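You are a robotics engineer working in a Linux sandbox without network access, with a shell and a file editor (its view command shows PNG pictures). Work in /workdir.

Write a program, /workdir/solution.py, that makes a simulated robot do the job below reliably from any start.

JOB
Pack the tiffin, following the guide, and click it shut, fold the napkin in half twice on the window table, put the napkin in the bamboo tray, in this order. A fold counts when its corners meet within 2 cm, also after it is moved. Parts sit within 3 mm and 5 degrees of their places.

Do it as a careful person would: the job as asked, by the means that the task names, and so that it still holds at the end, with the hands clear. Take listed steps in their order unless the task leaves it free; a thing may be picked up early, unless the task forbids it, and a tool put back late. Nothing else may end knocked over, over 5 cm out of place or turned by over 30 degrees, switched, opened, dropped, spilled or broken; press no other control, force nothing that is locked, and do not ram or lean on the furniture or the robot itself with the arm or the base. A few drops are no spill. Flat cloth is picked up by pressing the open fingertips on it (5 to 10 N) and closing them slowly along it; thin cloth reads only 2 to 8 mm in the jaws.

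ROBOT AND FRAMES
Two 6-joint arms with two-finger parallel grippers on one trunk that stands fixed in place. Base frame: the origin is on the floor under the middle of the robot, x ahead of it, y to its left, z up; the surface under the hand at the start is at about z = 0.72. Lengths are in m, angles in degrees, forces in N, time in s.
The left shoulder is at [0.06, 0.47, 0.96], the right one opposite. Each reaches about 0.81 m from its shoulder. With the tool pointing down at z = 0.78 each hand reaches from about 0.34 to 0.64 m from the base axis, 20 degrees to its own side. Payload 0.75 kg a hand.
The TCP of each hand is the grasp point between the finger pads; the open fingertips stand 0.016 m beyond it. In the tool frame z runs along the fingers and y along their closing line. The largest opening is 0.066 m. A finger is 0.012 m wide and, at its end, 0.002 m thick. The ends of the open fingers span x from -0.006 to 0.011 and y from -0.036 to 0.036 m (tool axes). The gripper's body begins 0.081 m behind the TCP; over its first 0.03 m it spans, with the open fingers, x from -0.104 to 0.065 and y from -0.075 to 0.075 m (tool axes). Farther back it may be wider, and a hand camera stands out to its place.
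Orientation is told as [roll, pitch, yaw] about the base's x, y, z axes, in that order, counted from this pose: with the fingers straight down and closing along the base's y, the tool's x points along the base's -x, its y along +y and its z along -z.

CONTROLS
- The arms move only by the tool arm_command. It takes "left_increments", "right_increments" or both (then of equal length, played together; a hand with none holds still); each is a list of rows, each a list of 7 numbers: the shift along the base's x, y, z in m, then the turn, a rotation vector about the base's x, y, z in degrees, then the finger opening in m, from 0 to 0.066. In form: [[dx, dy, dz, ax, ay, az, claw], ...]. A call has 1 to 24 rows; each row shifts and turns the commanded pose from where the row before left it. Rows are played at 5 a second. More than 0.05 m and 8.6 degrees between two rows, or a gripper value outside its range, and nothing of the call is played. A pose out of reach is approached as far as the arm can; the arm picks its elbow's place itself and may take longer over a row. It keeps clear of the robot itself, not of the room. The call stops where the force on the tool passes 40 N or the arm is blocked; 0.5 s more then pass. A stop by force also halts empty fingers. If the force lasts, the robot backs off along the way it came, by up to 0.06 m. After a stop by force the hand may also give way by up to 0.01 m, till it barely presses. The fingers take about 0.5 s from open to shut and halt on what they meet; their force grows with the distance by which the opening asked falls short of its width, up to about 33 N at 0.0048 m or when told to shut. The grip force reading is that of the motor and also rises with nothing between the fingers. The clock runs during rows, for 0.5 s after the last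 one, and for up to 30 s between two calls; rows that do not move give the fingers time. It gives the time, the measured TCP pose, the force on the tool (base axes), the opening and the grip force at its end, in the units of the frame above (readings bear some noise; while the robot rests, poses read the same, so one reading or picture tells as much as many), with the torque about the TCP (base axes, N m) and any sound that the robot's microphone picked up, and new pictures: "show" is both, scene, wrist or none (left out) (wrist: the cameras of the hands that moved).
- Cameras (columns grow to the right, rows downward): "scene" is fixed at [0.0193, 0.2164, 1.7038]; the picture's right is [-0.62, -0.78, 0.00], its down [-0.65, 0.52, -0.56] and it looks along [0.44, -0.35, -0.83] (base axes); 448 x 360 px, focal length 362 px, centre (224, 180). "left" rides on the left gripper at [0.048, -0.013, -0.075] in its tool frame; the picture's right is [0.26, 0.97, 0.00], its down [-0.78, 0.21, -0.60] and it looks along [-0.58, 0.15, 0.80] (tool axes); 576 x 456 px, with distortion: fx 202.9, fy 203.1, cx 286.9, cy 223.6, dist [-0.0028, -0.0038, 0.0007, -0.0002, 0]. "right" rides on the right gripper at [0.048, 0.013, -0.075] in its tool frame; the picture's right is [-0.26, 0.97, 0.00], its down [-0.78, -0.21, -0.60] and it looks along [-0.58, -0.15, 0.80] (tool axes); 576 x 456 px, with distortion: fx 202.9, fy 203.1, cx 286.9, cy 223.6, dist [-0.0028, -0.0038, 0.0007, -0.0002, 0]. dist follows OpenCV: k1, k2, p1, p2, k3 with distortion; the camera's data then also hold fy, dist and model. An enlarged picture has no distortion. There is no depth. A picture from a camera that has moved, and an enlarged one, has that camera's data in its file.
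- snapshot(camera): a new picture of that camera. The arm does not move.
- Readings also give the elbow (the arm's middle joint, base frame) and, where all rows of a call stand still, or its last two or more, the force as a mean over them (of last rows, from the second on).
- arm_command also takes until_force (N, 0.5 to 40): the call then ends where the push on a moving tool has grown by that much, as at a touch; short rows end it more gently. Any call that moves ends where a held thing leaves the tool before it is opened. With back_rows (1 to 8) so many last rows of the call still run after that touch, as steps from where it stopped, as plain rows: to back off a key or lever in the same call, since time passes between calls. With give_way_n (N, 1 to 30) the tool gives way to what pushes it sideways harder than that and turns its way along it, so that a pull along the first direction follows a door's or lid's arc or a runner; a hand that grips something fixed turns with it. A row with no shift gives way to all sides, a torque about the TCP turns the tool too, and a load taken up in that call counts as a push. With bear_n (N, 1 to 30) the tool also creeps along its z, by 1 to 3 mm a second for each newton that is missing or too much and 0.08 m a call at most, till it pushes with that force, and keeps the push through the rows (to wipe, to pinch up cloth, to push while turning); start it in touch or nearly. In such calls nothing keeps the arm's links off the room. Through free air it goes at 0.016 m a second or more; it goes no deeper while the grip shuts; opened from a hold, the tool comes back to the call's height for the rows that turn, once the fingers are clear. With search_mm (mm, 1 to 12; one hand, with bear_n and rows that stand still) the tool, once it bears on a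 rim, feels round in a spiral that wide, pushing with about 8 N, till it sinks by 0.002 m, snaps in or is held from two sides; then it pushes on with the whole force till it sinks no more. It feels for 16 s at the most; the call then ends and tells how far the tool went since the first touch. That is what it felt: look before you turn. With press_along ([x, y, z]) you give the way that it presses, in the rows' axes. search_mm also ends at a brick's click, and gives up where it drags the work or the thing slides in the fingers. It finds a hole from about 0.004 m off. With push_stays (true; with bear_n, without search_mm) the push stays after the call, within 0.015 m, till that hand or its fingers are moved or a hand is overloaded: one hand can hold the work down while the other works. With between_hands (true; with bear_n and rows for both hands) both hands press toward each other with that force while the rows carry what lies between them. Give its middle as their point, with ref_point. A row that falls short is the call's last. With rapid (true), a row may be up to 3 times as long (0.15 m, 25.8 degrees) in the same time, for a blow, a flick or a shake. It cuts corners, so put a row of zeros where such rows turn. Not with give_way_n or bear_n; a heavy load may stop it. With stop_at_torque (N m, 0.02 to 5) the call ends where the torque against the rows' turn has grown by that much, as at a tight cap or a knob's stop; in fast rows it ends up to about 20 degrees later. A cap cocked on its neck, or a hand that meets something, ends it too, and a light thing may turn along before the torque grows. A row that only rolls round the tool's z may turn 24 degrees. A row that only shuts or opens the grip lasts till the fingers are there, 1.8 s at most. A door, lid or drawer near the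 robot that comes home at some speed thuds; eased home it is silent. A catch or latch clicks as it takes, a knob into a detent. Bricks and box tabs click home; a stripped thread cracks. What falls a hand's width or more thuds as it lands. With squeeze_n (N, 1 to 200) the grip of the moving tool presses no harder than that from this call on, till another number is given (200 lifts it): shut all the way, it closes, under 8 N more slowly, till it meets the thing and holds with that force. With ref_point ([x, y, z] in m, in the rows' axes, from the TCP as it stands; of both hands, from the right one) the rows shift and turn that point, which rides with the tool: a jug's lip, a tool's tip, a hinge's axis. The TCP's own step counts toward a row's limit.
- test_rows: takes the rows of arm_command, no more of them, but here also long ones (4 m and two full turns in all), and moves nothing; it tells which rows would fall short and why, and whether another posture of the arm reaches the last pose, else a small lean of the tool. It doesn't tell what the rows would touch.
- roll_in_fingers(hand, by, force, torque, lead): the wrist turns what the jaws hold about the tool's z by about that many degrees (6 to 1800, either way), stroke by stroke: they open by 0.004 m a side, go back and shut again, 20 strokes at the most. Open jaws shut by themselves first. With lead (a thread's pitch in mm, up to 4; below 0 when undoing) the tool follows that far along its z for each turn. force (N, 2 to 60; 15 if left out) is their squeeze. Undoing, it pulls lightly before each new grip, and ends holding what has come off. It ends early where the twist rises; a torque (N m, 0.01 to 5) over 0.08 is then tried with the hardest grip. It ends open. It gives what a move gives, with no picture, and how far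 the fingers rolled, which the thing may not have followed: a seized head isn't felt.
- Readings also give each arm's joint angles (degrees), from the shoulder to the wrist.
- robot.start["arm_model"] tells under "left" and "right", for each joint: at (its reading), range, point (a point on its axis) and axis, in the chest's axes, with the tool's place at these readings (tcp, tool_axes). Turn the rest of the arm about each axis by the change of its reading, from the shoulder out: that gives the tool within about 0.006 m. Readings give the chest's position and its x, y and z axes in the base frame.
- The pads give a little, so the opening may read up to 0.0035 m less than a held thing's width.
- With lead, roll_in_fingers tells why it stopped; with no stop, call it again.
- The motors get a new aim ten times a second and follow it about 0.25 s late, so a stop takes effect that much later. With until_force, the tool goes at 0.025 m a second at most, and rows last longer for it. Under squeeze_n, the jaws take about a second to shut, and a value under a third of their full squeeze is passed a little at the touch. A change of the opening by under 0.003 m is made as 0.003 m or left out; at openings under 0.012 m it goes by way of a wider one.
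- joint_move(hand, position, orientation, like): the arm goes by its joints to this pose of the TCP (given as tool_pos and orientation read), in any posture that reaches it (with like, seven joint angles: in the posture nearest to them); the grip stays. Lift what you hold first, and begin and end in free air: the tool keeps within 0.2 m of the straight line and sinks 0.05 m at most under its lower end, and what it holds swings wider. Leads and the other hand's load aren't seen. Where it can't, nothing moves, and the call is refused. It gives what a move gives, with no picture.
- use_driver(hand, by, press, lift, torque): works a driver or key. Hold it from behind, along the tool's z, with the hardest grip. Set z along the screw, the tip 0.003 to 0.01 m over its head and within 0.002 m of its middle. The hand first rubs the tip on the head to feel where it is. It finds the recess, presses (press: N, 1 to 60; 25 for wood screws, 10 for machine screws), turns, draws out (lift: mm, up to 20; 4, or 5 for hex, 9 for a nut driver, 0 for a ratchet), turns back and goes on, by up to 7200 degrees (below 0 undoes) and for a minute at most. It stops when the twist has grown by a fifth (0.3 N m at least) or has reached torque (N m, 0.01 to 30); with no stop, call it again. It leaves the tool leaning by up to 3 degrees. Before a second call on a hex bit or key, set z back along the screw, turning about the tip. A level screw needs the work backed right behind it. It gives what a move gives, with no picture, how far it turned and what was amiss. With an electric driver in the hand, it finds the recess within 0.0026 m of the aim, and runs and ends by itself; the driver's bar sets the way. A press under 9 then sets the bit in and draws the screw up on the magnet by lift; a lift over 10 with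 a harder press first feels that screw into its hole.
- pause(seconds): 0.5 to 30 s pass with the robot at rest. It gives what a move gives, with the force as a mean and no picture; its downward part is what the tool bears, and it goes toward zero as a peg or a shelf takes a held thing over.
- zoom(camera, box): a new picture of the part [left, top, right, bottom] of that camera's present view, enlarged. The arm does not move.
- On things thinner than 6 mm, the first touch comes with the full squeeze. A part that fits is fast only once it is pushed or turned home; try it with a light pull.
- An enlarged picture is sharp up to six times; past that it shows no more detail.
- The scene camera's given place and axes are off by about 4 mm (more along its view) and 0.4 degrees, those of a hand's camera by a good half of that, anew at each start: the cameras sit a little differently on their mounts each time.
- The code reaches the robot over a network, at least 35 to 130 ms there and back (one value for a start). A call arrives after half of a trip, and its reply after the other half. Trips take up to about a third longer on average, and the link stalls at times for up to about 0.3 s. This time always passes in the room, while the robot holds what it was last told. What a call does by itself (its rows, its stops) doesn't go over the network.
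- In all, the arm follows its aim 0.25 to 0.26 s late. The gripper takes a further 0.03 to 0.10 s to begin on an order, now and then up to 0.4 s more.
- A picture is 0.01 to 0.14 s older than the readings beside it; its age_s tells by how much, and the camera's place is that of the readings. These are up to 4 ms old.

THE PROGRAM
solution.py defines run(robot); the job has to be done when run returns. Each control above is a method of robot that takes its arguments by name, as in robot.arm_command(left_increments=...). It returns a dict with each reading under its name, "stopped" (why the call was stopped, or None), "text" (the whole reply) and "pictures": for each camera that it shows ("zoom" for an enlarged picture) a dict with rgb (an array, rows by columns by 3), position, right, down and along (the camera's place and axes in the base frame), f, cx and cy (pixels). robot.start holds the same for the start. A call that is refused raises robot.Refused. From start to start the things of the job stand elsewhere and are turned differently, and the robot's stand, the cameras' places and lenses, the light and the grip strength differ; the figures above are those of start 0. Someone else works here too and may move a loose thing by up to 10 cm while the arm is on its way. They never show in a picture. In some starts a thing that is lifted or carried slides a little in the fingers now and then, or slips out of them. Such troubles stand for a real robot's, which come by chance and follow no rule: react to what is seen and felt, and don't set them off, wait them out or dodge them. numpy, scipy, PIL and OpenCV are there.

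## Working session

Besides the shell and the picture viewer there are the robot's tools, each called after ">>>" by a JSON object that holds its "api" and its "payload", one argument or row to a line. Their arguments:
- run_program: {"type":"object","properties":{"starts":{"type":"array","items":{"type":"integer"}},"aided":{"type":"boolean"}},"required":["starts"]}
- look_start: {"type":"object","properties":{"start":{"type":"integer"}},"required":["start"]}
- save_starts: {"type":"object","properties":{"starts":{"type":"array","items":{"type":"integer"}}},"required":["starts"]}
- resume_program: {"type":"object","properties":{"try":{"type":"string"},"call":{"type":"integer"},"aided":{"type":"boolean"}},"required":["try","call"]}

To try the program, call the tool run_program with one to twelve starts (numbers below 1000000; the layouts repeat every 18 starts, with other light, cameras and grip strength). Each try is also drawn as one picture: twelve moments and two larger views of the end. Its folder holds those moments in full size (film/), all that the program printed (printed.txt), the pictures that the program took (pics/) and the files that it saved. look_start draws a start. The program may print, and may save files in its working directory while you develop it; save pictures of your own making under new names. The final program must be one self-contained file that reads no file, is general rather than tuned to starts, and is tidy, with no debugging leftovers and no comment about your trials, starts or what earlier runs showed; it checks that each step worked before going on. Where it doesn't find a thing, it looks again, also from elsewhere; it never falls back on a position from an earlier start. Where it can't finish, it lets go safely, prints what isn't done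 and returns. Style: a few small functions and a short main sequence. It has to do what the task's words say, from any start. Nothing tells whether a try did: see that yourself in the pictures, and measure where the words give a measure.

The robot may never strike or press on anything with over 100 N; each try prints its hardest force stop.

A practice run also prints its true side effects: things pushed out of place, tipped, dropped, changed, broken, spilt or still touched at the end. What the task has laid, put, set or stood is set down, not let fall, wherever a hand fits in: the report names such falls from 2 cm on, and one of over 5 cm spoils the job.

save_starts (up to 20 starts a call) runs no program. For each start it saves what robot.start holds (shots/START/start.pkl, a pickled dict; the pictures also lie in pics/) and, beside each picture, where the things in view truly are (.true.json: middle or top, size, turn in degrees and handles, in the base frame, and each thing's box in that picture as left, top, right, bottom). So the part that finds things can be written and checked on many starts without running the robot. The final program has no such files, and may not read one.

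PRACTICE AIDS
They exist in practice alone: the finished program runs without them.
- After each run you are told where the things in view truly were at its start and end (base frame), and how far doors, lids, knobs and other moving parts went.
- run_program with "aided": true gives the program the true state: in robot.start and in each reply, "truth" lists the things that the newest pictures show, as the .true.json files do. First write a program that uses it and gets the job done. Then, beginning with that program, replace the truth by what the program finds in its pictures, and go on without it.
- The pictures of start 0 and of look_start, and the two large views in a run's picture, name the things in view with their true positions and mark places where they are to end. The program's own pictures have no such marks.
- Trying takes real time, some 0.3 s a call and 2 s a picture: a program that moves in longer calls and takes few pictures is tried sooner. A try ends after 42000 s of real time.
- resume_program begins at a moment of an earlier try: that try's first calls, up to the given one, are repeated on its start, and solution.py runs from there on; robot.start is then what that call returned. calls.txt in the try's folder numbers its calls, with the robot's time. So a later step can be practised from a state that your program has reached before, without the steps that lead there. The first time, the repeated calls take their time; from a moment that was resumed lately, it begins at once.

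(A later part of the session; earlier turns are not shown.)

View /workdir/v/a.png

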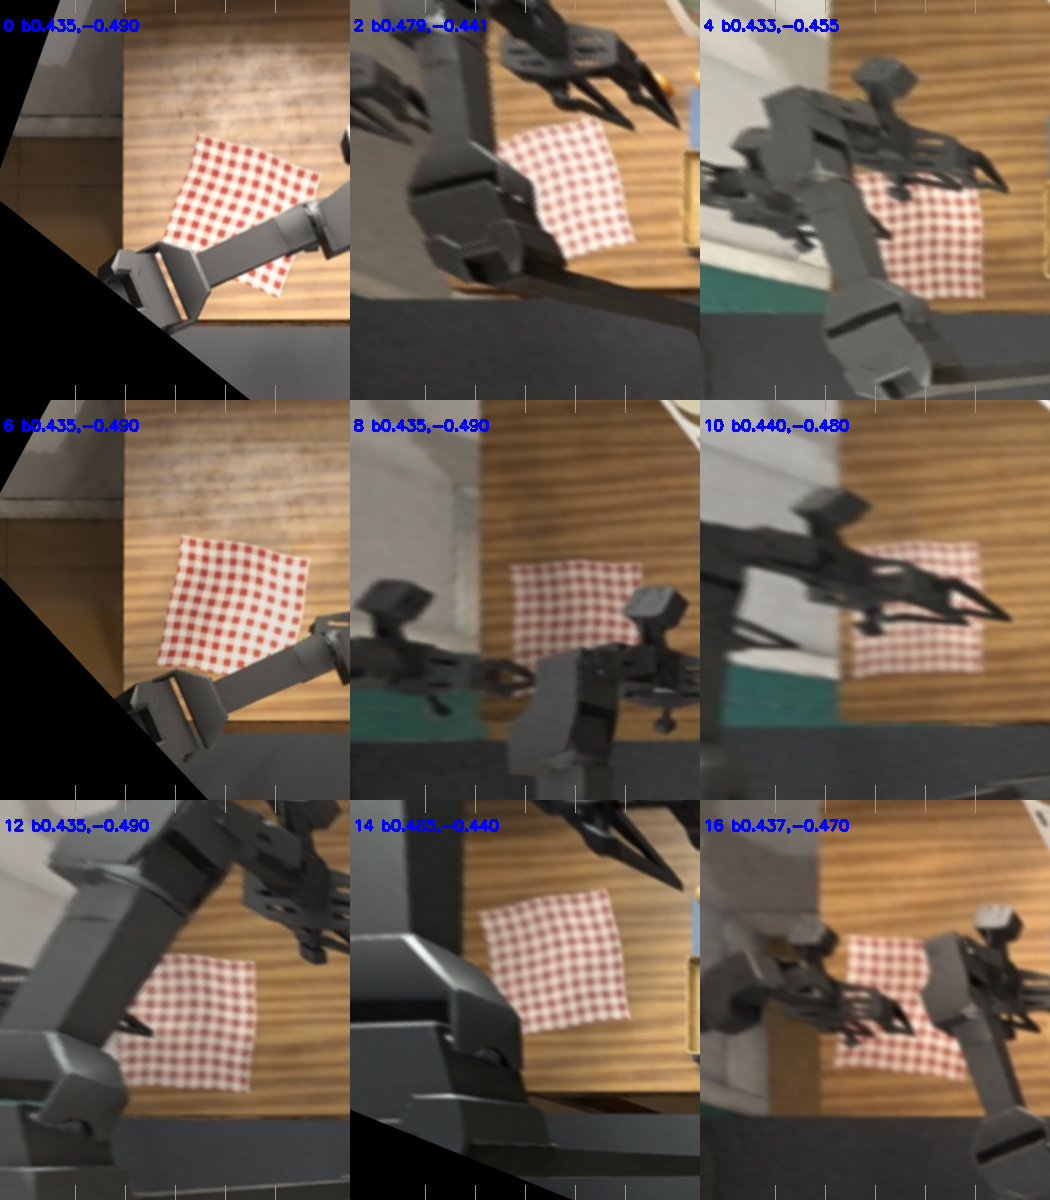

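```bash
cd /workdir
python3 cm.py 108_start18 108_start19 108_start23 108_start28; for s in 18 19 23 28; do head -c 700 runs/108_start$s/printed.txt; echo; done; cat t49.py
```

```text
108_start18 17rright 19rright 22lleft 24lleft 26lleft 28lleft 30lleft 32l 34l 38l 39r 48l 49r 62l 68l 71l 74l 79r 81r 85r 86l 99lpress 101lgather 108lshut 113lup 116lhang 121lbrush 128lover 131lover 139lopen 148lend 149rend
108_start19 17rright 19rright 22lleft 24lleft 26lleft 28lleft 30lleft 32l 34l 45lon 54l 56l 60l 61r 72l 73r 86l 92l 95l 98l 103r 105r 110r 111l 122lpress 124lgather 130lshut 134lup 137lhang 141lbrush 145lover 149lover 157lopen 165lend 166rend
108_start23 17rright 19rright 22lleft 24lleft 26lleft 28lleft 30lleft 32l 34l 38l 39r 45l 46r 59l 66l 69l 72l 77r 79r 85r 86l 92lpress 94lgather 101lshut 107lup 110lhang 114lbrush 120lover 123lover 125lopen 133lend 134rend
108_start28 17rright 19rright 22lleft 24lleft 26lleft 28lleft 30lleft 32l 34l 38l 39r 47l 48r 54l 58l 61l 67r 69r 73r 74l 87lpress 89lgather 95lshut 99lup 102lhang 106lbrush 109lover 112lover 114lopen 122lend 123rend
{} calib 274 0.26
calibL 448 0.08
box [425,65] [255,259] -18 ph [0, -12] l-4r+0 l-1 w 1.7 2.0 w 1.7 1.7 hang [[0],[-11]] left [[7,3],[-9,2]] MAX1 9 t=126
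box [415,11] [129,260] -160 
press held [125,-69,2] [2,9,0] free [-134,-51,1] [3,-5,0] L [82,-46,4] w 62.4 61.7 MAX 
gather held [102,-69,4] [2,10,-1] free [-110,-56,1] [3,-4,0] L [82,-47,3] w 16.2 16.5 MAX 
shut held [105,-67,1] [0,8,1] free [-95,-68,1] [-3,-2,1] L [82,-47,8] w 3.0 2.6 MAX 
up held [95,-68,2] [-2,8,2] free [-91,-69,1] [-3,-2,1] L [83,-47,29] w 3.0 2.6 MAX 
hang held [97,-89,170] [1,9,5] free [85,-60,10] [-3,-13,7] L [89,-67,199] w 3.0 2.6 MAX 
brush held [-60,-83,40] [1,7,2] free [44,-78,1] [-8,-9,0] L [-58,-62,70] w 3.0 2
{} calib 287 0.23
calibL 513 0.12
box [452,171] [260,255] -9 ph [-2, 13] box [443,90] [257,259] -14 l-3r-1 l-1 w 3.4 2.1 w 2.1 1.9 hang [[-2],[6]] left [[3,-7],[15,-10]] MAX1 17 t=157
box [418,7] [136,270] -160 
press held [140,-46,2] [-9,-14,-1] free [-120,-59,1] [-7,-3,0] L [82,-45,3] w 61.9 61.9 MAX 
gather held [134,-39,1] [-27,-22,0] free [-105,-49,1] [-1,-11,1] L [81,-46,3] w 18.1 18.4 MAX 
shut held [130,-36,1] [-27,-23,0] free [-100,-48,1] [-1,-10,1] L [82,-47,6] w 2.3 2.7 MAX 
up held [125,-32,2] [-28,-25,6] free [-96,-51,1] [-1,-11,1] L [82,-47,28] w 2.3 2.5 MAX 
hang held [104,-42,129] [2,-36,45] free [93,-27,4] [-1,-42,10] L [92,-67,197] w 2.3 2.5 MAX 
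brush held [-31,-12,2] [-25
{'REL': 'press'} calib 241 0.26
calibL 426 0.1
box [378,103] [257,256] -7 ph [-1, -11] l-3r-1 l+1 w 3.6 2.0 w 1.6 2.0 hang [[1],[-6]] left [[7,-1],[0,0]] MAX1 7 t=127
box [417,11] [131,259] -160 
press held [127,-58,0] [-1,6,5] free [-131,-48,1] [1,-7,0] L [83,-42,3] w 61.6 62.0 MAX 
gather held [102,-59,0] [1,5,4] free [-110,-46,1] [2,-7,0] L [84,-42,3] w 16.8 17.6 MAX 
shut held [102,-56,1] [3,4,0] free [-106,-42,1] [5,-9,1] L [83,-42,7] w 3.2 2.4 MAX 
up held [87,-55,4] [13,4,8] free [-104,-42,1] [11,-18,0] L [84,-42,29] w 3.2 2.4 MAX 
hang held [91,-76,175] [12,3,7] free [80,-45,2] [-5,-30,17] L [88,-63,201] w 3.2 2.4 MAX 
brush held [-70,-73,46] [11,3,0] free [60,-36,1] [-23,-35,0] L [-
{'REL': 'press'} calib 275 0.29
calibL 505 0.18
box [442,132] [260,260] 1 ph [-2, -13] l-2r-1 w 3.5 2.5 w 2.1 1.7 hang [[-3],[-3]] left [[3,-1],[2,-2]] MAX1 3 t=120
box [417,10] [131,261] -160 
press held [124,-69,2] [-1,4,1] free [-135,-60,1] [-1,-3,1] L [82,-43,4] w 61.6 61.6 MAX 
gather held [99,-69,5] [0,2,0] free [-112,-57,1] [0,-3,1] L [82,-43,4] w 17.0 16.6 MAX 
shut held [108,-61,4] [-8,-1,-1] free [-105,-57,1] [0,-2,1] L [82,-40,9] w 3.2 2.3 MAX 
up held [109,-61,6] [-11,-2,4] free [-99,-67,1] [0,-2,1] L [82,-42,29] w 3.1 2.3 MAX 
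hang held [110,-85,172] [-13,0,5] free [75,-75,14] [-6,-3,1] L [84,-64,198] w 3.1 2.3 MAX 
brush held [-55,-80,29] [-7,1,10] free [22,-97,2] [-5,-1,-1] L 
CASES={19:(P(.386,.033,TABLE_Z),-149),28:(P(.390,.036,TABLE_Z),-148),18:(P(.383,.031,TABLE_Z),-149)}
VAR=eval(open('/workdir/var.txt').read())
S,W0,OUT,LIFT,SPLAY,SL,WS,DEPTH,ENTRY,STOP=19,.034,.004,.06,.4,.85,.03,.02,.055,9
def run(robot):
    k=int(open('/workdir/k.txt').read()); DRY or open('/workdir/k.txt','w').write(str(k+1)); V=VAR[int(os.environ.get('K',k))%len(VAR)]; print(V,end=' '); globals().update(V)
    d=Dev(robot,'/workdir/data/s89_%d.pkl'%S); L,R=d.L,d.R; napkin_hooks(d); d.stage=2; hook(d)
    if DRY: R.move(*R.reaching(P(.38,0,.94),hand_pose(1.5))); L.move(P(.33,.3,.96),hand_pose(.5))
    an=D(CASES[S][1]); box=Box(CASES[S][0],np.array([.13,.26]),an,turn(an*UP).T[:2]); v,u=box.axes; way=an+np.pi/2
    C0=box.middle-.13*u-.065*v; m=lambda x:str((np.array(x)*1e3).round().astype(int).tolist()).replace(' ',''); ims=[]
    def cs():
        if DRY: return np.array([C0,C0+.26*u,C0+.26*u,C0])
        return np.array([mine(d,c) for c in corners(d)])
    def see(tag,cams='ls'):
        loc=lambda p:m((p-C0)@np.array([u,v,UP]).T)
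        if DRY: return print(tag,*['%s %s q%s'%(A.side[0],m(A.tip),np.degrees(A.q).round().astype(int)) for A in (L,R)])
        for c in cams:
            im=d.scene(at(L.tip+R.tip,1.5)/2,.13)['pictures']['zoom']['rgb'] if c=='s' else d.look(L if c=='l' else R,tag).rgb[40:380,75:500]
            im=cv2.resize(im[...,::-1].clip(0,255).astype(np.uint8),(320,256)); cv2.putText(im,tag+' '+c,(3,14),0,.5,(255,0,0),2); ims.append(im)
        cv2.imwrite('m.png',np.vstack([np.hstack((ims+[ims[0]*0]*4)[4*i:4*i+4]) for i in range((len(ims)+3)//4)]))
        print(tag,'c',loc(cs()),'L',loc(L.tip),'%.1f'%(L.width*1e3),'R',loc(R.tip),'%.1f'%(R.width*1e3))
    try:
        R.opening=W0; pos,rot=R.reaching(C0+.028*u+(.13+OUT-W0/2)*v,hand_pose(way+np.pi),way+np.pi)
        R.move(*R.reaching(pos+rot@TIP+.1*UP,rot)); press_on({R:(pos,rot)}); see('press','r')
        play({R:[[*-.002*v,0,0,0,w] for w in np.arange(W0-.004,.0105,-.004)]+[[0]*7]*3},**PRESS); R.opening=0; see('shut','r')
        lift_off([R],.01); top=R.tip-.012*v+(LIFT-.01)*UP; rot=leaning(.35,an+np.pi)@rot; settle({R:tip_pose(top,rot)},.003)
        a=way-SPLAY; lrot=hand_pose(a+np.pi/2,SL,a); low=-WS/2*lrot[:,1]*np.sign(lrot[2,1]); L.opening=WS
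        lp=lambda c,du,dv,z:tip_pose(at(c+du*u+dv*v,TABLE_Z+z)-low,lrot)
        L.move(*lp(C0,-.05,0,.1)); L.move(*lp(C0,-.04,.02,.03),within=.003); see('lifted','lrs')
        if STOP<1: return
        c=cs()[[0,3]].mean(0); L.move(*lp(c,-.02,ENTRY,.004),step=.012,within=.0015); see('entry','l')
        L.move(*lp(c,DEPTH+.008,ENTRY,.003),step=.008,within=.0015); see('in','lr')
        L.move(*lp(c,DEPTH,.022,.004),step=.006,within=.0015); see('slid','lr')
        L.grip(0.0,4); see('clamp','lrs')
        if STOP<2: return
    finally: d.save()
```

```bash
cd /workdir && for s in 18 19 23 28; do cp runs/108_start$s/state.pkl data/s108_$s.pkl; done
cat > t52.py <<'EOF'
CASES={28:(.417,.010),19:(.418,.007),23:(.417,.011),18:(.415,.011)}
VAR=eval(open('/workdir/var.txt').read())
S,OVER,EL,STOP,RYAW,RINS,AXIS=28,.018,1.0,9,np.pi,.015,-60
def table_edge(arm):
    plan,scores=Plan((0.45,0.32),(0.12,0.08),0.001),[]
    slants=np.radians(np.arange(-4,4.1,0.5)); arm.opening=OPEN
    for y,z in ((0.2,0.93),(0.28,0.9)):
        arm.move(*arm.reaching(np.array([0.38,y,z]),hand_pose(0))); view=look(arm)
        layers,seen=plan.lay(view,view.layers,TABLE_Z)
        step=np.minimum(np.linalg.norm(np.gradient(layers,axis=1),axis=2),0.1)*cv2.erode(seen,disc(2))
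        i,j=np.indices(step.shape)
        scores.append([map_coordinates(step,[i,j+s*(i-120)],order=1).mean(0) for s in slants])
    score=np.min(scores,0); k,j=np.unravel_index(score.argmax(),score.shape)
    return at(plan.xy[120,j],TABLE_Z),slants[k],score.max(),np.median(score)
def run(robot):
    k=int(open('/workdir/k.txt').read()); DRY or open('/workdir/k.txt','w').write(str(k+1)); V=VAR[int(os.environ.get('K',k))%len(VAR)]; print(V,end=' '); globals().update(V)
    d=Dev(robot,'/workdir/data/s108_%d.pkl'%S); L,R=d.L,d.R; napkin_hooks(d); d.stage=2; hook(d); globals().update(DEBUG=lambda *a:None)
    m=lambda x:str((np.array(x)*1e3).round().astype(int).tolist()).replace(' ',''); ims=[]; near=d.board[0]-.22
    if DRY: R.move(*R.reaching(P(.38,0,.94),hand_pose(1.5))); L.move(P(.33,.3,.96),hand_pose(.5))
    fake=[None]
    def cs(): return fake[0] if DRY else np.array([mine(d,c) for c in corners(d)])
    def see(tag,cams='l',half=.1):
        if DRY: return print(tag,*['%s %s q%s l%d'%(A.side[0],m(A.tip),np.degrees(A.q).round().astype(int),np.degrees(np.arccos(-A.rot[2,2]))) for A in (L,R)])
        for c in cams:
            im=d.scene(L.tip if half<.11 else at(cs().mean(0),.75),half)['pictures']['zoom']['rgb'] if c=='s' else d.look(R if c=='r' else L,tag).rgb[20:360,75:500]
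            if c=='x': continue
            im=cv2.resize(im[...,::-1].clip(0,255).astype(np.uint8),(280,224)); cv2.putText(im,tag+' '+c,(3,14),0,.5,(255,0,0),2); ims.append(im)
        ims and cv2.imwrite('m.png',np.vstack([np.hstack((ims+[ims[0]*0]*5)[5*i:5*i+5]) for i in range((len(ims)+4)//5)]))
        c=cs(); print(tag,'c0',m(c[0]),m(c[3]-c[0]),'c1',m(c[1]),m(c[2]-c[1]),'L',m(L.tip),'w %.1f %.1f'%(L.width*1e3,R.width*1e3),'MAX %d'%(1e3*max(np.linalg.norm(a-b) for a in c for b in c)) if tag[:3]=='end' else '')
    try:
        park(R); mid=P(*CASES[S],TABLE_Z); u,v=heading(D(110)),heading(D(20))
        E,slant,*q=table_edge(L)
        if DRY: E,slant=P(.45,float(os.environ.get('Y',.3)),TABLE_Z),0; near=float(os.environ.get('NEAR',.21))
        print('edge',m(E),np.degrees(slant),q)
        # slide
        u2,v2=heading(slant+D(93)),heading(slant+D(3)); C=E+(max(near+.16,.42)-E[0])*heading(slant)+OVER*heading(slant+np.pi/2)
        fake[0]=np.array([mid+.13*u+.065*v]*4); see('start','x'); c=cs()[[0,3]].mean(0)
        slide_napkin(L,tip_pose(c-.045*u-.055*v,hand_pose(D(110))),(C-.045*u2-.055*v2)-(c-.045*u-.055*v),slant+D(-17))
        L.move(*tip_pose(C+.07*UP,hand_pose(slant))); fake[0]=np.array([C]*4); see('slid','ls',.15)
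        # face pinch
        n=heading(slant+np.pi/2); c=cs()[[0,3]].mean(0); print('over',m((cs()[[0,3]]-E)@n))
        grip=at(c-.014*v2-n*((c-E)@n-.004),TABLE_Z); rot=hand_pose(slant,EL,slant-np.pi/2); L.opening=.026
        L.move(*tip_pose(grip+.05*n+.06*UP,rot)); L.move(*tip_pose(grip+.035*n-.002*UP,rot),within=.002); see('before','ls',.06)
        L.move(*tip_pose(grip+.007*n-.001*UP,rot),step=.008,within=.0015); see('in','l')
        L.opening=.012; L.move(*tip_pose(grip+.001*n+.002*UP,rot),step=.004); L.grip(0.0,2,squeeze_n=200); see('shut','ls',.06)
        held=(cs()[[0,3]]-L.tip)@L.rot; print('held',m(held))
        if STOP<1: return
        sweep({L:[tip_pose(grip+.008*UP-k*.012*n,hand_pose(slant,EL*(1-.7*k),slant-np.pi/2)) for k in (0,.5,1)]},.01); see('up','l')
        # drag back
        a=D(AXIS); u3,v3=-heading(a),heading(a+np.pi/2); C3=P(max(near+.02,.285),.135,TABLE_Z)+.13*v3
        fake[0]=np.array([C,C-.26*u2,C-.26*u2,C]); t=cs()[[1,2]].mean(0); R.opening=.05
        pose=R.reaching(at(t+.03*u2-.065*v2,TABLE_Z),hand_pose(D(93)),D(93)); R.move(*R.reaching(pose[0]+.12*UP,pose[1])); press_on({R:pose},dict(PRESS,bear_n=4)); see('pressR','x')
        goalR=C3-.23*u3-.065*v3; goalL=C3-.022*u3-.014*v3+.006*UP; r0,l0,R0,L0=R.tip,L.tip,R.rot,L.rot
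        R1,L1=hand_pose(a+np.pi,.1,a+np.pi),hand_pose(a+np.pi/2,.25,a)
        for k in (.25,.5,.75,1,1):
            rows={}
            for A,p0,p1,r_0,r_1 in ((R,r0,goalR,R0,R1),(L,l0,goalL,L0,L1)):
                pos,r=tip_pose(p0+(p1-p0)*k,turn(turn_between(r_0,r_1)*k)@r_0); sh=pos-A.pos
                rows[A]=[[*(at(sh,0) if A is R else sh)/6,*np.degrees(turn_between(A.rot,r))/6,A.opening]]*6
            play(rows); print('lag',m(R.tip-(r0+(goalR-r0)*k)),m(L.tip-(l0+(goalL-l0)*k)),R.force.round(),end=' ')
        print(); lift_off([R],.016); R.move(R.pos+.07*UP); fake[0]=np.array([C3,C3-.26*u3,C3-.26*u3,C3]); see('back','rs',.17)
        if STOP<2: return
    except Trouble as e: print('TROUBLE',e)
    finally: d.save()
EOF
echo "[{}]" > var.txt; echo 0 > k.txt; cat t_common.py t_naph.py t52.py > t.py; ./build.sh t.py; DRY=1 python3 dry.py 28 data/s108_28.pkl; DRY=1 Y=.35 NEAR=.265 python3 dry.py 28 data/s108_28.pkl
```

```text
{} edge [450,300,720] 0.0 [np.float32(0.02383605), np.float32(0.004368608)]
start l [380,280,900] q[ 29   8 108   2  66  36] l0 r [330,-300,950] q[ 31  -5 114   3  70  62] l0
slid l [429,316,799] q[ 20  23 108   4  51  26] l1 r [330,-300,950] q[ 31  -5 114   3  70  62] l0
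over [18,18]
before l [406,339,719] q[-10  47 116  73  64 -64] l57 r [330,-300,950] q[ 31  -5 114   3  70  62] l0
in l [406,311,719] q[ -5  46 116  78  62 -64] l57 r [330,-300,950] q[ 31  -5 114   3  70  62] l0
shut l [406,305,722] q[ -4  46 117  79  62 -64] l57 r [330,-300,950] q[ 31  -5 114   3  70  62] l0
held [[-14,8,-10],[-14,8,-10]]
up l [406,292,728] q[ 17  31 117  35  33  -4] l17 r [330,-300,950] q[ 31  -5 114   3  70  62] l0
pressR l [406,292,728] q[ 17  31 117  35  33  -4] l17 r [363,78,727] q[ 57  61  53  19  49 -42] l20
lag [-5,2,5] [0,-1,1] [0 0 0] lag [2,1,12] [2,-2,5] [0 0 0] lag [1,0,14] [2,-2,5] [0 0 0] lag [0,0,16] [0,-2,1] [0 0 0] lag [1,0,15] [0,0,0] [0 0 0] 
back l [397,174,726] q[ 37  34 109  15  26  62] l14 r [458,-32,834] q[ 46  59  34   8  85 -72] l5
dry ok 72.39999999999998 36
{} edge [450,350,720] 0.0 [np.float32(0.02383605), np.float32(0.004368608)]
start l [380,280,900] q[ 29   8 108   2  66  36] l0 r [330,-300,950] q[ 31  -5 114   3  70  62] l0
slid l [434,367,798] q[ 13  22 111   4  50  19] l1 r [330,-300,950] q[ 31  -5 114   3  70  62] l0
over [18,18]
before l [411,388,718] q[-17  48 112  66  67 -63] l57 r [330,-300,950] q[ 31  -5 114   3  70  62] l0
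in l [411,361,718] q[-13  47 114  70  65 -63] l57 r [330,-300,950] q[ 31  -5 114   3  70  62] l0
shut l [411,355,721] q[-12  47 114  71  65 -63] l57 r [330,-300,950] q[ 31  -5 114   3  70  62] l0
held [[-14,8,-11],[-14,8,-11]]
up l [411,342,727] q[  9  30 119  35  35 -12] l17 r [330,-300,950] q[ 31  -5 114   3  70  62] l0
TROUBLE the right arm cannot reach [0.37  0.135 0.766]
dry ok 54.8 23
```

```bash
cd /workdir && python3 - <<'EOF'
s=open('t52.py').read()
s=s.replace("max(near+.16,.42)","max(near+.15,.41)").replace("R.opening=.05\n","R.opening=.04\n").replace("at(t+.03*u2-.065*v2,TABLE_Z),hand_pose(D(93)),D(93))","at(t+.025*u2-.075*v2,TABLE_Z),hand_pose(D(93)))").replace("goalR=C3-.23*u3-.065*v3; goalL=C3-.022*u3-.014*v3+.006*UP","goalR=C3-.235*u3-.075*v3; goalL=C3-.022*u3-.014*v3")
s=s.replace("[*(at(sh,0) if A is R else sh)/6","[*at(sh,0)/6").replace("play(rows); print('lag'","play(rows,**dict(PRESS,bear_n=4)); print('lag'").replace("lift_off([R],.016); R.move(R.pos+.07*UP)","lift_off([R],.016); lift_off([L],.006); R.move(*R.reaching(R.tip+.07*UP,R.rot))").replace("grip+.008*UP-k*.012*n","grip+.005*UP-k*.016*n")
open('t52.py','w').write(s)
EOF
cat t_common.py t_naph.py t52.py > t.py; ./build.sh t.py; DRY=1 python3 dry.py 28 data/s108_28.pkl | tail -4; DRY=1 Y=.35 NEAR=.265 python3 dry.py 28 data/s108_28.pkl | tail -4
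```

```text
pressR l [397,288,725] q[ 18  30 119  36  32  -5] l17 r [344,72,734] q[ 60  62  47  10  59 -33] l11
lag [1,1,0] [1,-1,3] [0 0 0] lag [-1,-2,-1] [2,-2,9] [0 0 0] lag [-2,-1,2] [1,-2,13] [0 0 0] lag [0,0,11] [1,-2,15] [0 0 0] lag [1,0,11] [0,0,15] [0 0 0] 
back l [396,174,741] q[ 37  32 109  13  30  64] l13 r [453,-40,832] q[ 45  54  43   8  80 -73] l5
dry ok 74.19999999999997 38
in l [402,361,718] q[-13  47 116  70  64 -65] l57 r [330,-300,950] q[ 31  -5 114   3  70  62] l0
shut l [401,355,721] q[-12  46 116  71  64 -65] l57 r [330,-300,950] q[ 31  -5 114   3  70  62] l0
held [[-14,8,-10],[-14,8,-10]]
up l [401,338,724] q[ 10  29 121  36  33 -13] l17 r [330,-300,950] q[ 31  -5 114   3  70  62] l0Traceback (most recent call last):
  File "/workdir/dry.py", line 35, in <module>
    G['run'](r); print('dry ok',r.t,r.calls)
    ~~~~~~~~^^^
  File "solution.py", line 1667, in run
    pose=R.reaching(at(t+.025*u2-.075*v2,TABLE_Z),hand_pose(D(93))); R.move(*R.reaching(pose[0]+.12*UP,pose[1])); press_on({R:pose},dict(PRESS,bear_n=4)); see('pressR','x')
                                                                                                                  ~~~~~~~~^^^^^^^^^^^^^^^^^^^^^^^^^^^^^^^
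  File "solution.py", line 1301, in press_on
    play({arm: [levelling(arm)] + [[0] * 6 + [arm.opening]] * 2 for arm in poses}, **push)
    ~~~~^^^^^^^^^^^^^^^^^^^^^^^^^^^^^^^^^^^^^^^^^^^^^^^^^^^^^^^^^^^^^^^^^^^^^^^^^^^^^^^^^^
  File "solution.py", line 227, in play
    reply = arms[0].robot.arm_command(**increments, **options)
  File "solution.py", line 1496, in logged
    r=inner(**o); odd=[l for l in r['text'].split('\n') if l.strip() and not l.startswith(('left_','right_','chest','t:','heard: snap','left joints allow','right joints allow','stops so far'))]
  File "/workdir/dry.py", line 27, in arm_command
    assert np.linalg.norm(row[:3])<=.05 and np.linalg.norm(row[3:6])<=8.6 and 0<=row[6]<=.066,row
           ^^^^^^^^^^^^^^^^^^^^^^^^^^^^^^^^^^^^^^^^^^^^^^^^^^^^^^^^^^^^^^^^^^^^^^^^^^^^^^^^^^
AssertionError: [np.float64(0.003429556117559258), np.float64(1.4543940159096287e-05), np.float64(0.0007821290354234085), np.float64(-0.052672058384622855), np.float64(12.420415518860757), np.float64(0.0), 0.04]
```

```bash
cd /workdir && python3 - <<'EOF'
s=open('t52.py').read()
s=s.replace("at(t+.025*u2-.075*v2,TABLE_Z),hand_pose(D(93)))","at(t+.03*u2-.075*v2,TABLE_Z),hand_pose(D(63)))").replace("goalR=C3-.235*u3","goalR=C3-.23*u3").replace("hand_pose(a+np.pi,.1,a+np.pi)","hand_pose(D(63+87)+a,.1,D(63+87)+a)")
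open('t52.py','w').write(s)
EOF
cat t_common.py t_naph.py t52.py > t.py; ./build.sh t.py; DRY=1 Y=.35 NEAR=.265 python3 dry.py 28 data/s108_28.pkl | tail -4; echo 0 > k.txt
```

```text
pressR l [401,338,724] q[ 10  29 121  36  33 -13] l17 r [349,128,728] q[64 61 56  2 33  3] l29
lag [-4,2,0] [0,-1,2] [0 0 0] lag [-1,-3,-1] [3,-3,9] [0 0 0] lag [1,1,8] [1,-2,13] [0 0 0] lag [2,1,15] [0,-2,15] [0 0 0] lag [2,1,15] [0,0,15] [0 0 0] 
back l [396,174,741] q[ 37  32 109  13  30  64] l13 r [451,-35,833] q[ 46  53  46   7  76 -42] l5
dry ok 74.79999999999997 39
```

>>> {"api": "resume_program", "payload": {
  "try": "108_start28",
  "call": 69,
  "aided": true
}}

```text
start 28: the program ran to its end; ended at 217 s after 65 calls; force stops 0; side effects: tf napkin is still touched; picture: runs/109_start28/film.png
truly, at the start (base frame, m): yellow rice tin middle [0.535, -0.452, 0.752], turned -88.0 degrees; roti roll middle [0.299, -0.459, 0.739], turned 2.0 degrees; roti roll middle [0.359, -0.457, 0.739], turned 2.0 degrees; roti roll middle [0.406, -0.439, 0.739], turned 9.0 degrees; laddoo sweet middle [0.5, -0.243, 0.747], turned -88.0 degrees; laddoo sweet middle [0.512, -0.302, 0.747], turned 120.0 degrees; laddoo sweet middle [0.584, -0.214, 0.747], turned -130.0 degrees; laddoo sweet middle [0.574, -0.297, 0.747], turned 79.0 degrees; red tiffin tin middle [0.343, -0.595, 0.752], turned -88.0 degrees; green tiffin tin middle [0.432, -0.718, 0.755], turned -88.0 degrees; tiffin lid middle [0.529, -0.603, 0.744], turned -88.0 degrees; napkin middle [0.437, 0.136, 0.72], its own corners [[0.295, 0.264, 0.721], [0.307, 0.004, 0.721], [0.57, 0.013, 0.721], [0.558, 0.272, 0.722]], 100% lying open; tray top [0.367, -0.284, 0.733], turned -88.0 degrees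; blue board middle [0.44, -0.48, 0.724], turned -88.0 degrees; bamboo tray middle [0.367, -0.284, 0.739], turned -88.0 degrees
truly, at the end (base frame, m): yellow rice tin middle [0.535, -0.452, 0.752], turned -88.0 degrees; roti roll middle [0.299, -0.459, 0.739], turned 2.0 degrees; roti roll middle [0.359, -0.457, 0.739], turned 2.0 degrees; roti roll middle [0.406, -0.439, 0.739], turned 9.0 degrees; laddoo sweet middle [0.5, -0.243, 0.747], turned -88.0 degrees; laddoo sweet middle [0.512, -0.302, 0.747], turned 120.0 degrees; laddoo sweet middle [0.584, -0.214, 0.747], turned -130.0 degrees; laddoo sweet middle [0.574, -0.297, 0.747], turned 79.0 degrees; red tiffin tin middle [0.343, -0.595, 0.752], turned -88.0 degrees; green tiffin tin middle [0.432, -0.718, 0.755], turned -88.0 degrees; tiffin lid middle [0.529, -0.603, 0.744], turned -88.0 degrees; napkin middle [0.397, 0.061, 0.723], its own corners [[0.393, 0.183, 0.753], [0.511, -0.014, 0.721], [0.516, -0.017, 0.721], [0.394, 0.182, 0.751]], 51% lying open; tray top [0.367, -0.284, 0.733], turned -88.0 degrees; bamboo tray middle [0.367, -0.284, 0.739], turned -88.0 degrees
{} edge [450,295,720] 0.0 [np.float32(0.03904114), np.float32(0.0024278096)]
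start c0 [437,150,722] [2,-1,1] c1 [521,-96,721] [3,0,1] L [381,278,903] w 65.5 61.6 
slid c0 [414,315,719] [1,-1,3] c1 [425,56,721] [3,-1,1] L [415,311,796] w 65.5 61.6 
over [20,19]
before c0 [414,315,719] [1,-1,3] c1 [425,56,721] [3,-1,1] L [400,333,717] w 25.5 61.6 
in c0 [414,315,719] [1,-1,3] c1 [425,56,721] [3,-1,1] L [401,305,720] w 25.5 61.6 
shut c0 [415,308,736] [1,-1,0] c1 [426,58,721] [2,-1,1] L [400,296,724] w 1.9 61.6 
held [[-15,-3,-17],[-16,-4,-16]]
up c0 [417,287,745] [0,-1,-1] c1 [426,59,721] [2,-1,1] L [402,286,724] w 1.9 61.6 
pressR c0 [419,286,747] [0,-1,-2] c1 [426,60,721] [3,-1,1] L [402,286,724] w 1.9 39.6 
lag [-12,10,0] [5,-1,1] [ 5. 14.  7.] lag [-1,-2,1] [0,-1,2] [-6. -4.  9.] lag [4,-7,2] [-1,-2,3] [-10. -10.   8.] lag [1,0,3] [1,-2,4] [-11. -10.   8.] lag [2,0,3] [2,-2,4] [6. 8. 7.] 
back c0 [408,174,753] [1,-1,-2] c1 [521,-25,721] [5,-3,0] L [396,172,730] w 1.8 39.6
```

View /workdir/runs/109_start28/m.png

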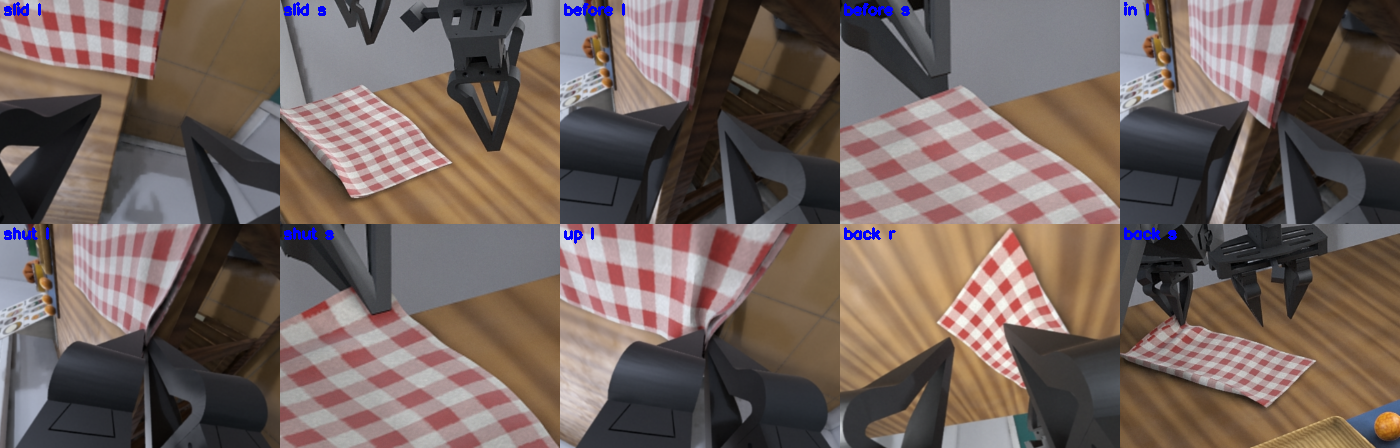

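```bash
cd /workdir; tail -3 runs/109_start28/calls.txt; python3 - <<'EOF'
s=open('t52.py').read()
head,rest=s.split("    try:\n",1); body,tail=rest.split("        if STOP<2: return\n")
body=body.replace("        a=D(AXIS); u3,v3=-heading(a),heading(a+np.pi/2); C3=P(max(near+.02,.285),.135,TABLE_Z)+.13*v3\n","")
body="".join("    "+l+"\n" for l in body.split("\n")[:-1])
new='''        else:
            L.opening=0
            if DRY: L.move(*tip_pose(C3-.022*u3-.014*v3+.008*UP,hand_pose(a+np.pi/2,.25,a))); R.move(*R.reaching(P(.45,-.04,.83),hand_pose(D(90)))); fake[0]=np.array([C3,C3-.26*u3,C3-.26*u3,C3])
            see('res','x')
        t=cs()[[1,2]].mean(0); u3=unit(at(L.tip+.014*v3-t,0)); v3=np.cross(u3,UP); a=bearing(-u3); print('axis',np.degrees(a))
        Ee=at(t+(.26-RINS)*u3-.13*v3,TABLE_Z); R.opening=W0; L.move(*tip_pose(at(L.tip,.728),hand_pose(a+np.pi/2,.25,a+LL)),step=.01)
        pos,rot=R.reaching(Ee+(W0/2-OUT)*v3,hand_pose(a+np.pi+RT),a+np.pi+RT)
        R.move(*R.reaching(pos+rot@TIP+.06*UP-.03*v3,rot)); see('overE','r'); press_on({R:(pos,rot)}); see('pressE','r')
        play({R:[[*.002*v3,0,0,0,w] for w in np.arange(W0-.004,.0105,-.004)]+[[0]*7]*3},**PRESS); R.opening=0; lift_off([R],.01); see('shutE','rl')
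        l0,r0,L0,R0=L.tip,R.tip,L.rot,hand_pose(a+np.pi+RT)
        def go(steps,goal):
            sweep({L:[L.reaching(at(l0+(goal+.018*u3-.014*v3-l0)*k,TABLE_Z+z),hand_pose(a+np.pi/2),a) for k,z in steps],
                   R:[R.reaching(at(r0+(goal+(RINS+RBACK)*u3-.122*v3-r0)*k,TABLE_Z+z+.005),leaning(.25,a+np.pi/2)@turn(RYAW*min(1,1.5*k)*UP)@R0) for k,z in steps]},.015)
        go(((.05,.03),(.25,.06),(.5,.07)),t); see('top','ls',.15); go(((.8,.05),),t); see('near','lr'); t=cs()[[1,2]].mean(0)
        go(((.95,.02),(1,.008)),t)
        for _ in range(2): go(((1,.006),),cs()[[1,2]].mean(0))
        see('down','lrs',.15); L.opening=R.opening=.02
        play({A:[[0]*6+[w] for w in (.01,.02)] for A in (L,R)}); see('open','l')
        sweep({A:[A.reaching(A.tip-w*u3+z*UP,A.rot) for w,z in ((.015,.003),(.025,.03),(.025,.09))] for A in (L,R)},.01); see('end','lr'); park(L); see('end2','s',.12)
'''
head=head.replace("S,OVER,EL,STOP,RYAW,RINS,AXIS=28,.018,1.0,9,np.pi,.015,-60","S,OVER,EL,STOP,RYAW,RINS,AXIS,W0,OUT,RT,RBACK,LL,RES=28,.018,1.0,9,0,.012,-60,.034,.005,-.35,0,0,0")
open('t52.py','w').write(head+"    a=D(AXIS); u3,v3=-heading(a),heading(a+np.pi/2); C3=P(max(near+.02,.285),.135,TABLE_Z)+.13*v3\n    try:\n        if not RES:\n"+body+new+tail)
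EOF
echo "[{'RES':1},{'RES':1,'RYAW':1.5}]" > var.txt; echo 0 > k.txt; cat t_common.py t_naph.py t52.py > t.py; ./build.sh t.py; DRY=1 python3 dry.py 28 data/s108_28.pkl;  K=1 DRY=1 python3 dry.py 28 data/s108_28.pkl | tail -8
```

```text
132 216.5 s arm_command
133 216.7 s snapshot
134 216.8 s zoom
{'RES': 1} res l [396,174,728] q[ 37  33 110  15  26  63] l14 r [450,-40,830] q[ 47  54  45   3  78 -40] l2
axis -59.99876375827738
overE l [396,174,728] q[ 37  33 110  15  26  63] l14 r [275,116,780] q[ 64  51  65  26  43 -47] l27
pressE l [396,174,728] q[ 37  33 110  15  26  63] l14 r [299,124,728] q[ 62  61  56  27  43 -49] l27
shutE l [396,174,728] q[ 37  33 110  15  26  63] l14 r [309,132,743] q[ 62  62  50  25  46 -48] l27
top l [451,79,790] q[43 50 59  2 73 80] l0 r [362,28,798] q[ 61  47  65  -6  55 -32] l14
near l [484,22,770] q[44 61 42  5 70 80] l9 r [395,-33,778] q[ 55  42  79  -5  45 -38] l14
down l [506,-17,726] q[44 63 50 12 45 75] l25 r [416,-75,732] q[ 50  44  86  -5  36 -42] l14
open l [506,-17,726] q[44 63 50 12 45 75] l25 r [416,-75,732] q[ 50  44  86  -5  36 -42] l14
end l [519,-38,816] q[44 58 44 10 51 77] l29 r [428,-96,824] q[ 47  32  87  -3  46 -47] l14
end2 l [330,300,950] q[ 30  -5 114   2  73  65] l0 r [428,-96,824] q[ 47  32  87  -3  46 -47] l14
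dry ok 38.0 20
shutE l [396,174,728] q[ 37  33 110  15  26  63] l14 r [309,132,743] q[ 62  62  50  25  46 -48] l27
top l [451,79,790] q[43 50 59  2 73 80] l0 r [362,28,798] q[ 61  46  67  -6  54 -96] l14
near l [484,22,770] q[44 61 42  5 70 80] l9 r [394,-33,778] q[  55   41   81   -5   43 -124] l14
down l [506,-17,726] q[44 63 50 12 45 75] l25 r [415,-76,732] q[  50   43   88   -5   35 -128] l14
open l [506,-17,726] q[44 63 50 12 45 75] l25 r [415,-76,732] q[  50   43   88   -5   35 -128] l14
end l [519,-38,816] q[44 58 44 10 51 77] l29 r [427,-97,823] q[  47   32   89   -3   45 -133] l14
end2 l [330,300,950] q[ 30  -5 114   2  73  65] l0 r [427,-97,823] q[  47   32   89   -3   45 -133] l14
dry ok 38.800000000000004 20
```

>>> {"api": "resume_program", "payload": {
  "try": "109_start28",
  "call": 134,
  "aided": true
}}

```text
start 28: the program ran to its end; ended at 262 s after 44 calls; force stops 0; side effects: none; picture: runs/110_start28/film.png
truly, at the start (base frame, m): yellow rice tin middle [0.535, -0.452, 0.752], turned -88.0 degrees; roti roll middle [0.299, -0.459, 0.739], turned 2.0 degrees; roti roll middle [0.359, -0.457, 0.739], turned 2.0 degrees; roti roll middle [0.406, -0.439, 0.739], turned 9.0 degrees; laddoo sweet middle [0.5, -0.243, 0.747], turned -88.0 degrees; laddoo sweet middle [0.512, -0.302, 0.747], turned 120.0 degrees; laddoo sweet middle [0.584, -0.214, 0.747], turned -130.0 degrees; laddoo sweet middle [0.574, -0.297, 0.747], turned 79.0 degrees; red tiffin tin middle [0.343, -0.595, 0.752], turned -88.0 degrees; green tiffin tin middle [0.432, -0.718, 0.755], turned -88.0 degrees; tiffin lid middle [0.529, -0.603, 0.744], turned -88.0 degrees; napkin middle [0.437, 0.136, 0.72], its own corners [[0.295, 0.264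, 0.721], [0.307, 0.004, 0.721], [0.57, 0.013, 0.721], [0.558, 0.272, 0.722]], 100% lying open; tray top [0.367, -0.284, 0.733], turned -88.0 degrees; blue board middle [0.44, -0.48, 0.724], turned -88.0 degrees; bamboo tray middle [0.367, -0.284, 0.739], turned -88.0 degrees
truly, at the end (base frame, m): yellow rice tin middle [0.535, -0.452, 0.752], turned -88.0 degrees; roti roll middle [0.299, -0.459, 0.739], turned 2.0 degrees; roti roll middle [0.359, -0.457, 0.739], turned 2.0 degrees; roti roll middle [0.406, -0.439, 0.739], turned 9.0 degrees; laddoo sweet middle [0.5, -0.243, 0.747], turned -88.0 degrees; laddoo sweet middle [0.512, -0.302, 0.747], turned 120.0 degrees; laddoo sweet middle [0.584, -0.214, 0.747], turned -130.0 degrees; laddoo sweet middle [0.574, -0.297, 0.747], turned 79.0 degrees; red tiffin tin middle [0.343, -0.595, 0.752], turned -88.0 degrees; green tiffin tin middle [0.432, -0.718, 0.755], turned -88.0 degrees; tiffin lid middle [0.529, -0.603, 0.744], turned -88.0 degrees; napkin middle [0.44, -0.027, 0.725], its own corners [[0.486, 0.02, 0.729], [0.512, -0.009, 0.721], [0.516, -0.011, 0.722], [0.495, 0.002, 0.739]], 23% lying open; tray top [0.367, -0.284, 0.733], turned -88.0 degrees; bamboo tray middle [0.367, -0.284, 0.739], turned -88.0 degrees; blue board middle [0.44, -0.48, 0.724], turned -88.0 degrees
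{'RES': 1} res c0 [408,174,753] [1,-1,-2] c1 [521,-25,721] [5,-3,0] L [396,172,730] w 1.8 39.6 
axis -60.665003677619154
overE c0 [411,175,756] [1,-1,-2] c1 [521,-26,721] [4,-3,0] L [401,172,733] w 1.8 33.6 
pressE c0 [411,175,757] [1,0,-2] c1 [520,-27,721] [4,-3,0] L [401,172,733] w 1.8 33.4 
shutE c0 [412,175,758] [1,0,-2] c1 [510,-28,721] [3,-4,0] L [401,172,733] w 1.8 1.8 
top c0 [469,71,816] [1,-1,-3] c1 [512,-27,721] [4,-2,0] L [456,74,793] w 1.8 1.8 
near c0 [492,15,792] [1,-1,-3] c1 [512,-27,721] [4,-2,1] L [481,15,770] w 1.8 1.8 
down c0 [499,-19,746] [1,-1,-1] c1 [509,-24,720] [4,-1,1] L [490,-23,726] w 1.8 1.8 
open c0 [508,-5,745] [-4,-2,1] c1 [515,-10,720] [4,-1,1] L [500,-16,728] w 20.1 19.5 
end c0 [497,9,729] [9,-18,10] c1 [523,-20,721] [4,-2,1] L [511,-35,803] w 20.4 19.5 MAX 43
end2 c0 [497,9,729] [9,-18,10] c1 [523,-20,721] [4,-2,1] L [336,298,971] w 20.4 19.5 MAX 43
```

View /workdir/runs/110_start28/m.png

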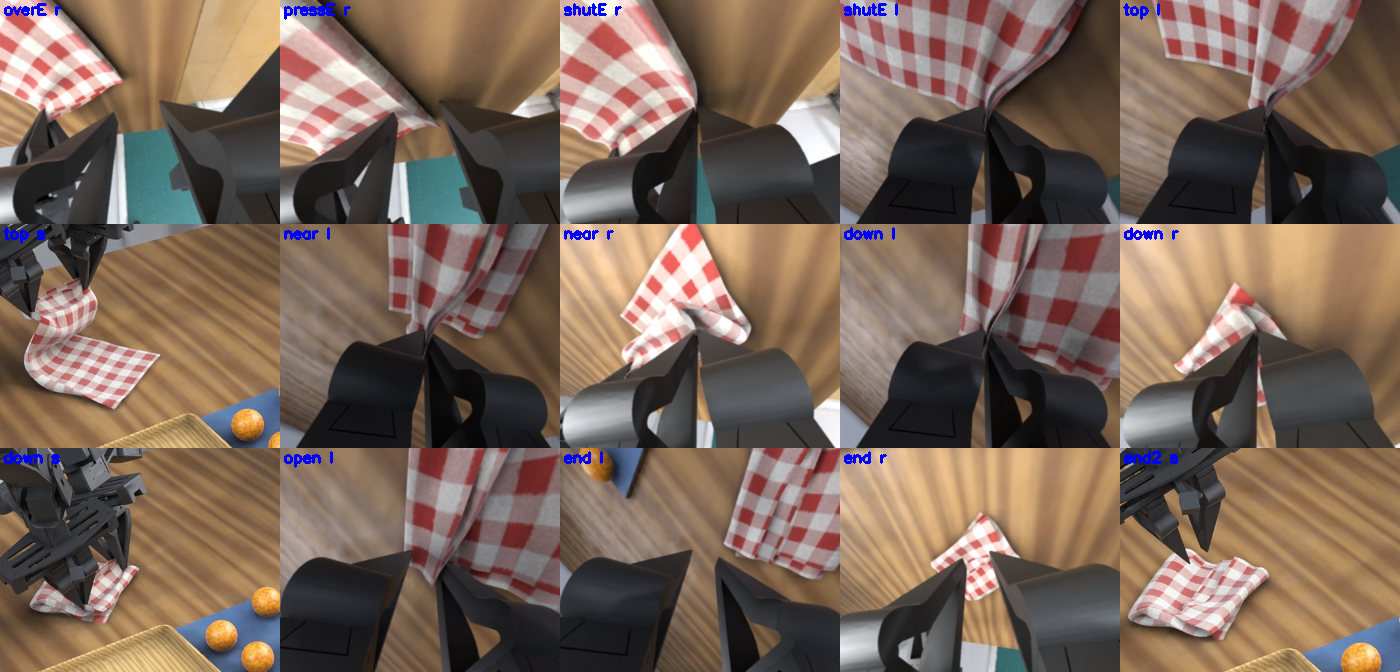

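```bash
cd /workdir; python3 - <<'EOF'
s=open('t52.py').read()
s=s.replace("n*((c-E)@n-.004)","n*(STUB-.002)").replace("RES=28,.018,1.0,9,0,.012,-60,.034,.005,-.35,0,0,0","RES,STUB,SPAN2,HI,LB=28,.018,1.0,9,2.2,.012,-60,.034,.005,-.35,0,0,0,.012,.124,.135,.1")
s=s.replace("grip+.007*n-.001*UP","grip+.003*n-.001*UP").replace("grip+.001*n+.002*UP","grip+.001*UP").replace("k*.016*n","k*.022*n").replace("goalL=C3-.022*u3","goalL=C3-.018*u3")
a=s.index("        def go(steps,goal):"); b=s.index("    except Trouble")
s=s[:a]+'''        def go(steps,goal):
            sweep({L:[L.reaching(at(l0+(goal+STUB*u3-.014*v3-l0)*k,TABLE_Z+z),hand_pose(a+np.pi/2,-LB*k,a),a) for k,z,y in steps],
                   R:[R.reaching(at(r0+(goal+(RINS+RBACK)*u3-SPAN2*v3-r0)*k,TABLE_Z+z),leaning(.25,a+np.pi/2)@turn(RYAW*y*UP)@R0) for k,z,y in steps]},.015)
        go(((0,.04,.1),(0,.09,.4),(0,HI,.6)),t); see('top','ls',.15); t=cs()[[1,2]].mean(0); go(((.35,.095,1),(.7,.055,1)),t); see('near','lrs',.12); t=cs()[[1,2]].mean(0)
        go(((.95,.025,1),(1,.012,1)),t)
        for _ in range(2): go(((1,.01,1),),cs()[[1,2]].mean(0))
        see('down','lrs',.12); R.grip(.016,2); R.move(*R.reaching(R.tip-.012*u3+.01*UP,R.rot),step=.008); R.move(*R.reaching(R.tip-.03*v3+.05*UP,R.rot)); see('Ropen','r')
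        L.grip(.012,2); see('open','l')
        sweep({L:[L.reaching(L.tip-w*u3+z*UP,L.rot) for w,z in ((.018,0),(.025,.03),(.025,.07))]},.01); see('end','l'); park(L); park(R); see('end2','s',.12)
'''+s[b:]
open('t52.py','w').write(s)
EOF
echo "[{}]" > var.txt; echo 0 > k.txt; cat t_common.py t_naph.py t52.py > t.py; ./build.sh t.py; DRY=1 python3 dry.py 28 data/s108_28.pkl | tail -14
```

```text
lag [-4,3,1] [1,-1,2] [0 0 0] lag [0,0,3] [2,-2,8] [0 0 0] lag [-2,-2,3] [2,-2,13] [0 0 0] lag [1,2,14] [1,-2,15] [0 0 0] lag [1,2,14] [0,0,15] [0 0 0] 
back l [394,178,741] q[ 37  31 110  14  29  64] l13 r [451,-34,832] q[ 46  53  45   7  76 -42] l5
axis -59.95547390616232
overE l [393,178,727] q[ 37  33 110  15  26  62] l14 r [281,116,792] q[ 64  49  65  26  42 -46] l28
pressE l [393,178,727] q[ 37  33 110  15  26  62] l14 r [299,124,729] q[ 62  60  56  27  43 -49] l27
shutE l [393,178,727] q[ 37  33 110  15  26  62] l14 r [305,134,744] q[ 62  62  50  25  46 -48] l27
top l [393,178,855] q[39 24 94  2 64 76] l0 r [310,131,859] q[ 70  53  43  -8  62 -98] l22
near l [475,39,775] q[44 59 45  4 73 80] l5 r [383,-14,782] q[  56   42   78   -5   46 -162] l14
down l [510,-21,729] q[44 64 49 12 44 75] l26 r [415,-77,732] q[  49   43   89   -5   34 -168] l14
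Ropen l [510,-21,729] q[44 64 49 12 44 75] l26 r [397,-102,795] q[  49   30  100   -5   33 -168] l16
open l [510,-21,729] q[44 64 49 12 44 75] l26 r [397,-102,795] q[  49   30  100   -5   33 -168] l16
end l [523,-42,799] q[44 60 43 11 49 76] l30 r [397,-102,795] q[  49   30  100   -5   33 -168] l16
end2 l [330,300,950] q[ 30  -5 114   2  73  65] l0 r [331,-300,951] q[ 31  -5 114   3  70  62] l0
dry ok 115.6 59
```

```bash
cd /workdir && echo "[{'HI':.12}]" > var.txt; echo 0 > k.txt
```

```text
(no output)
```

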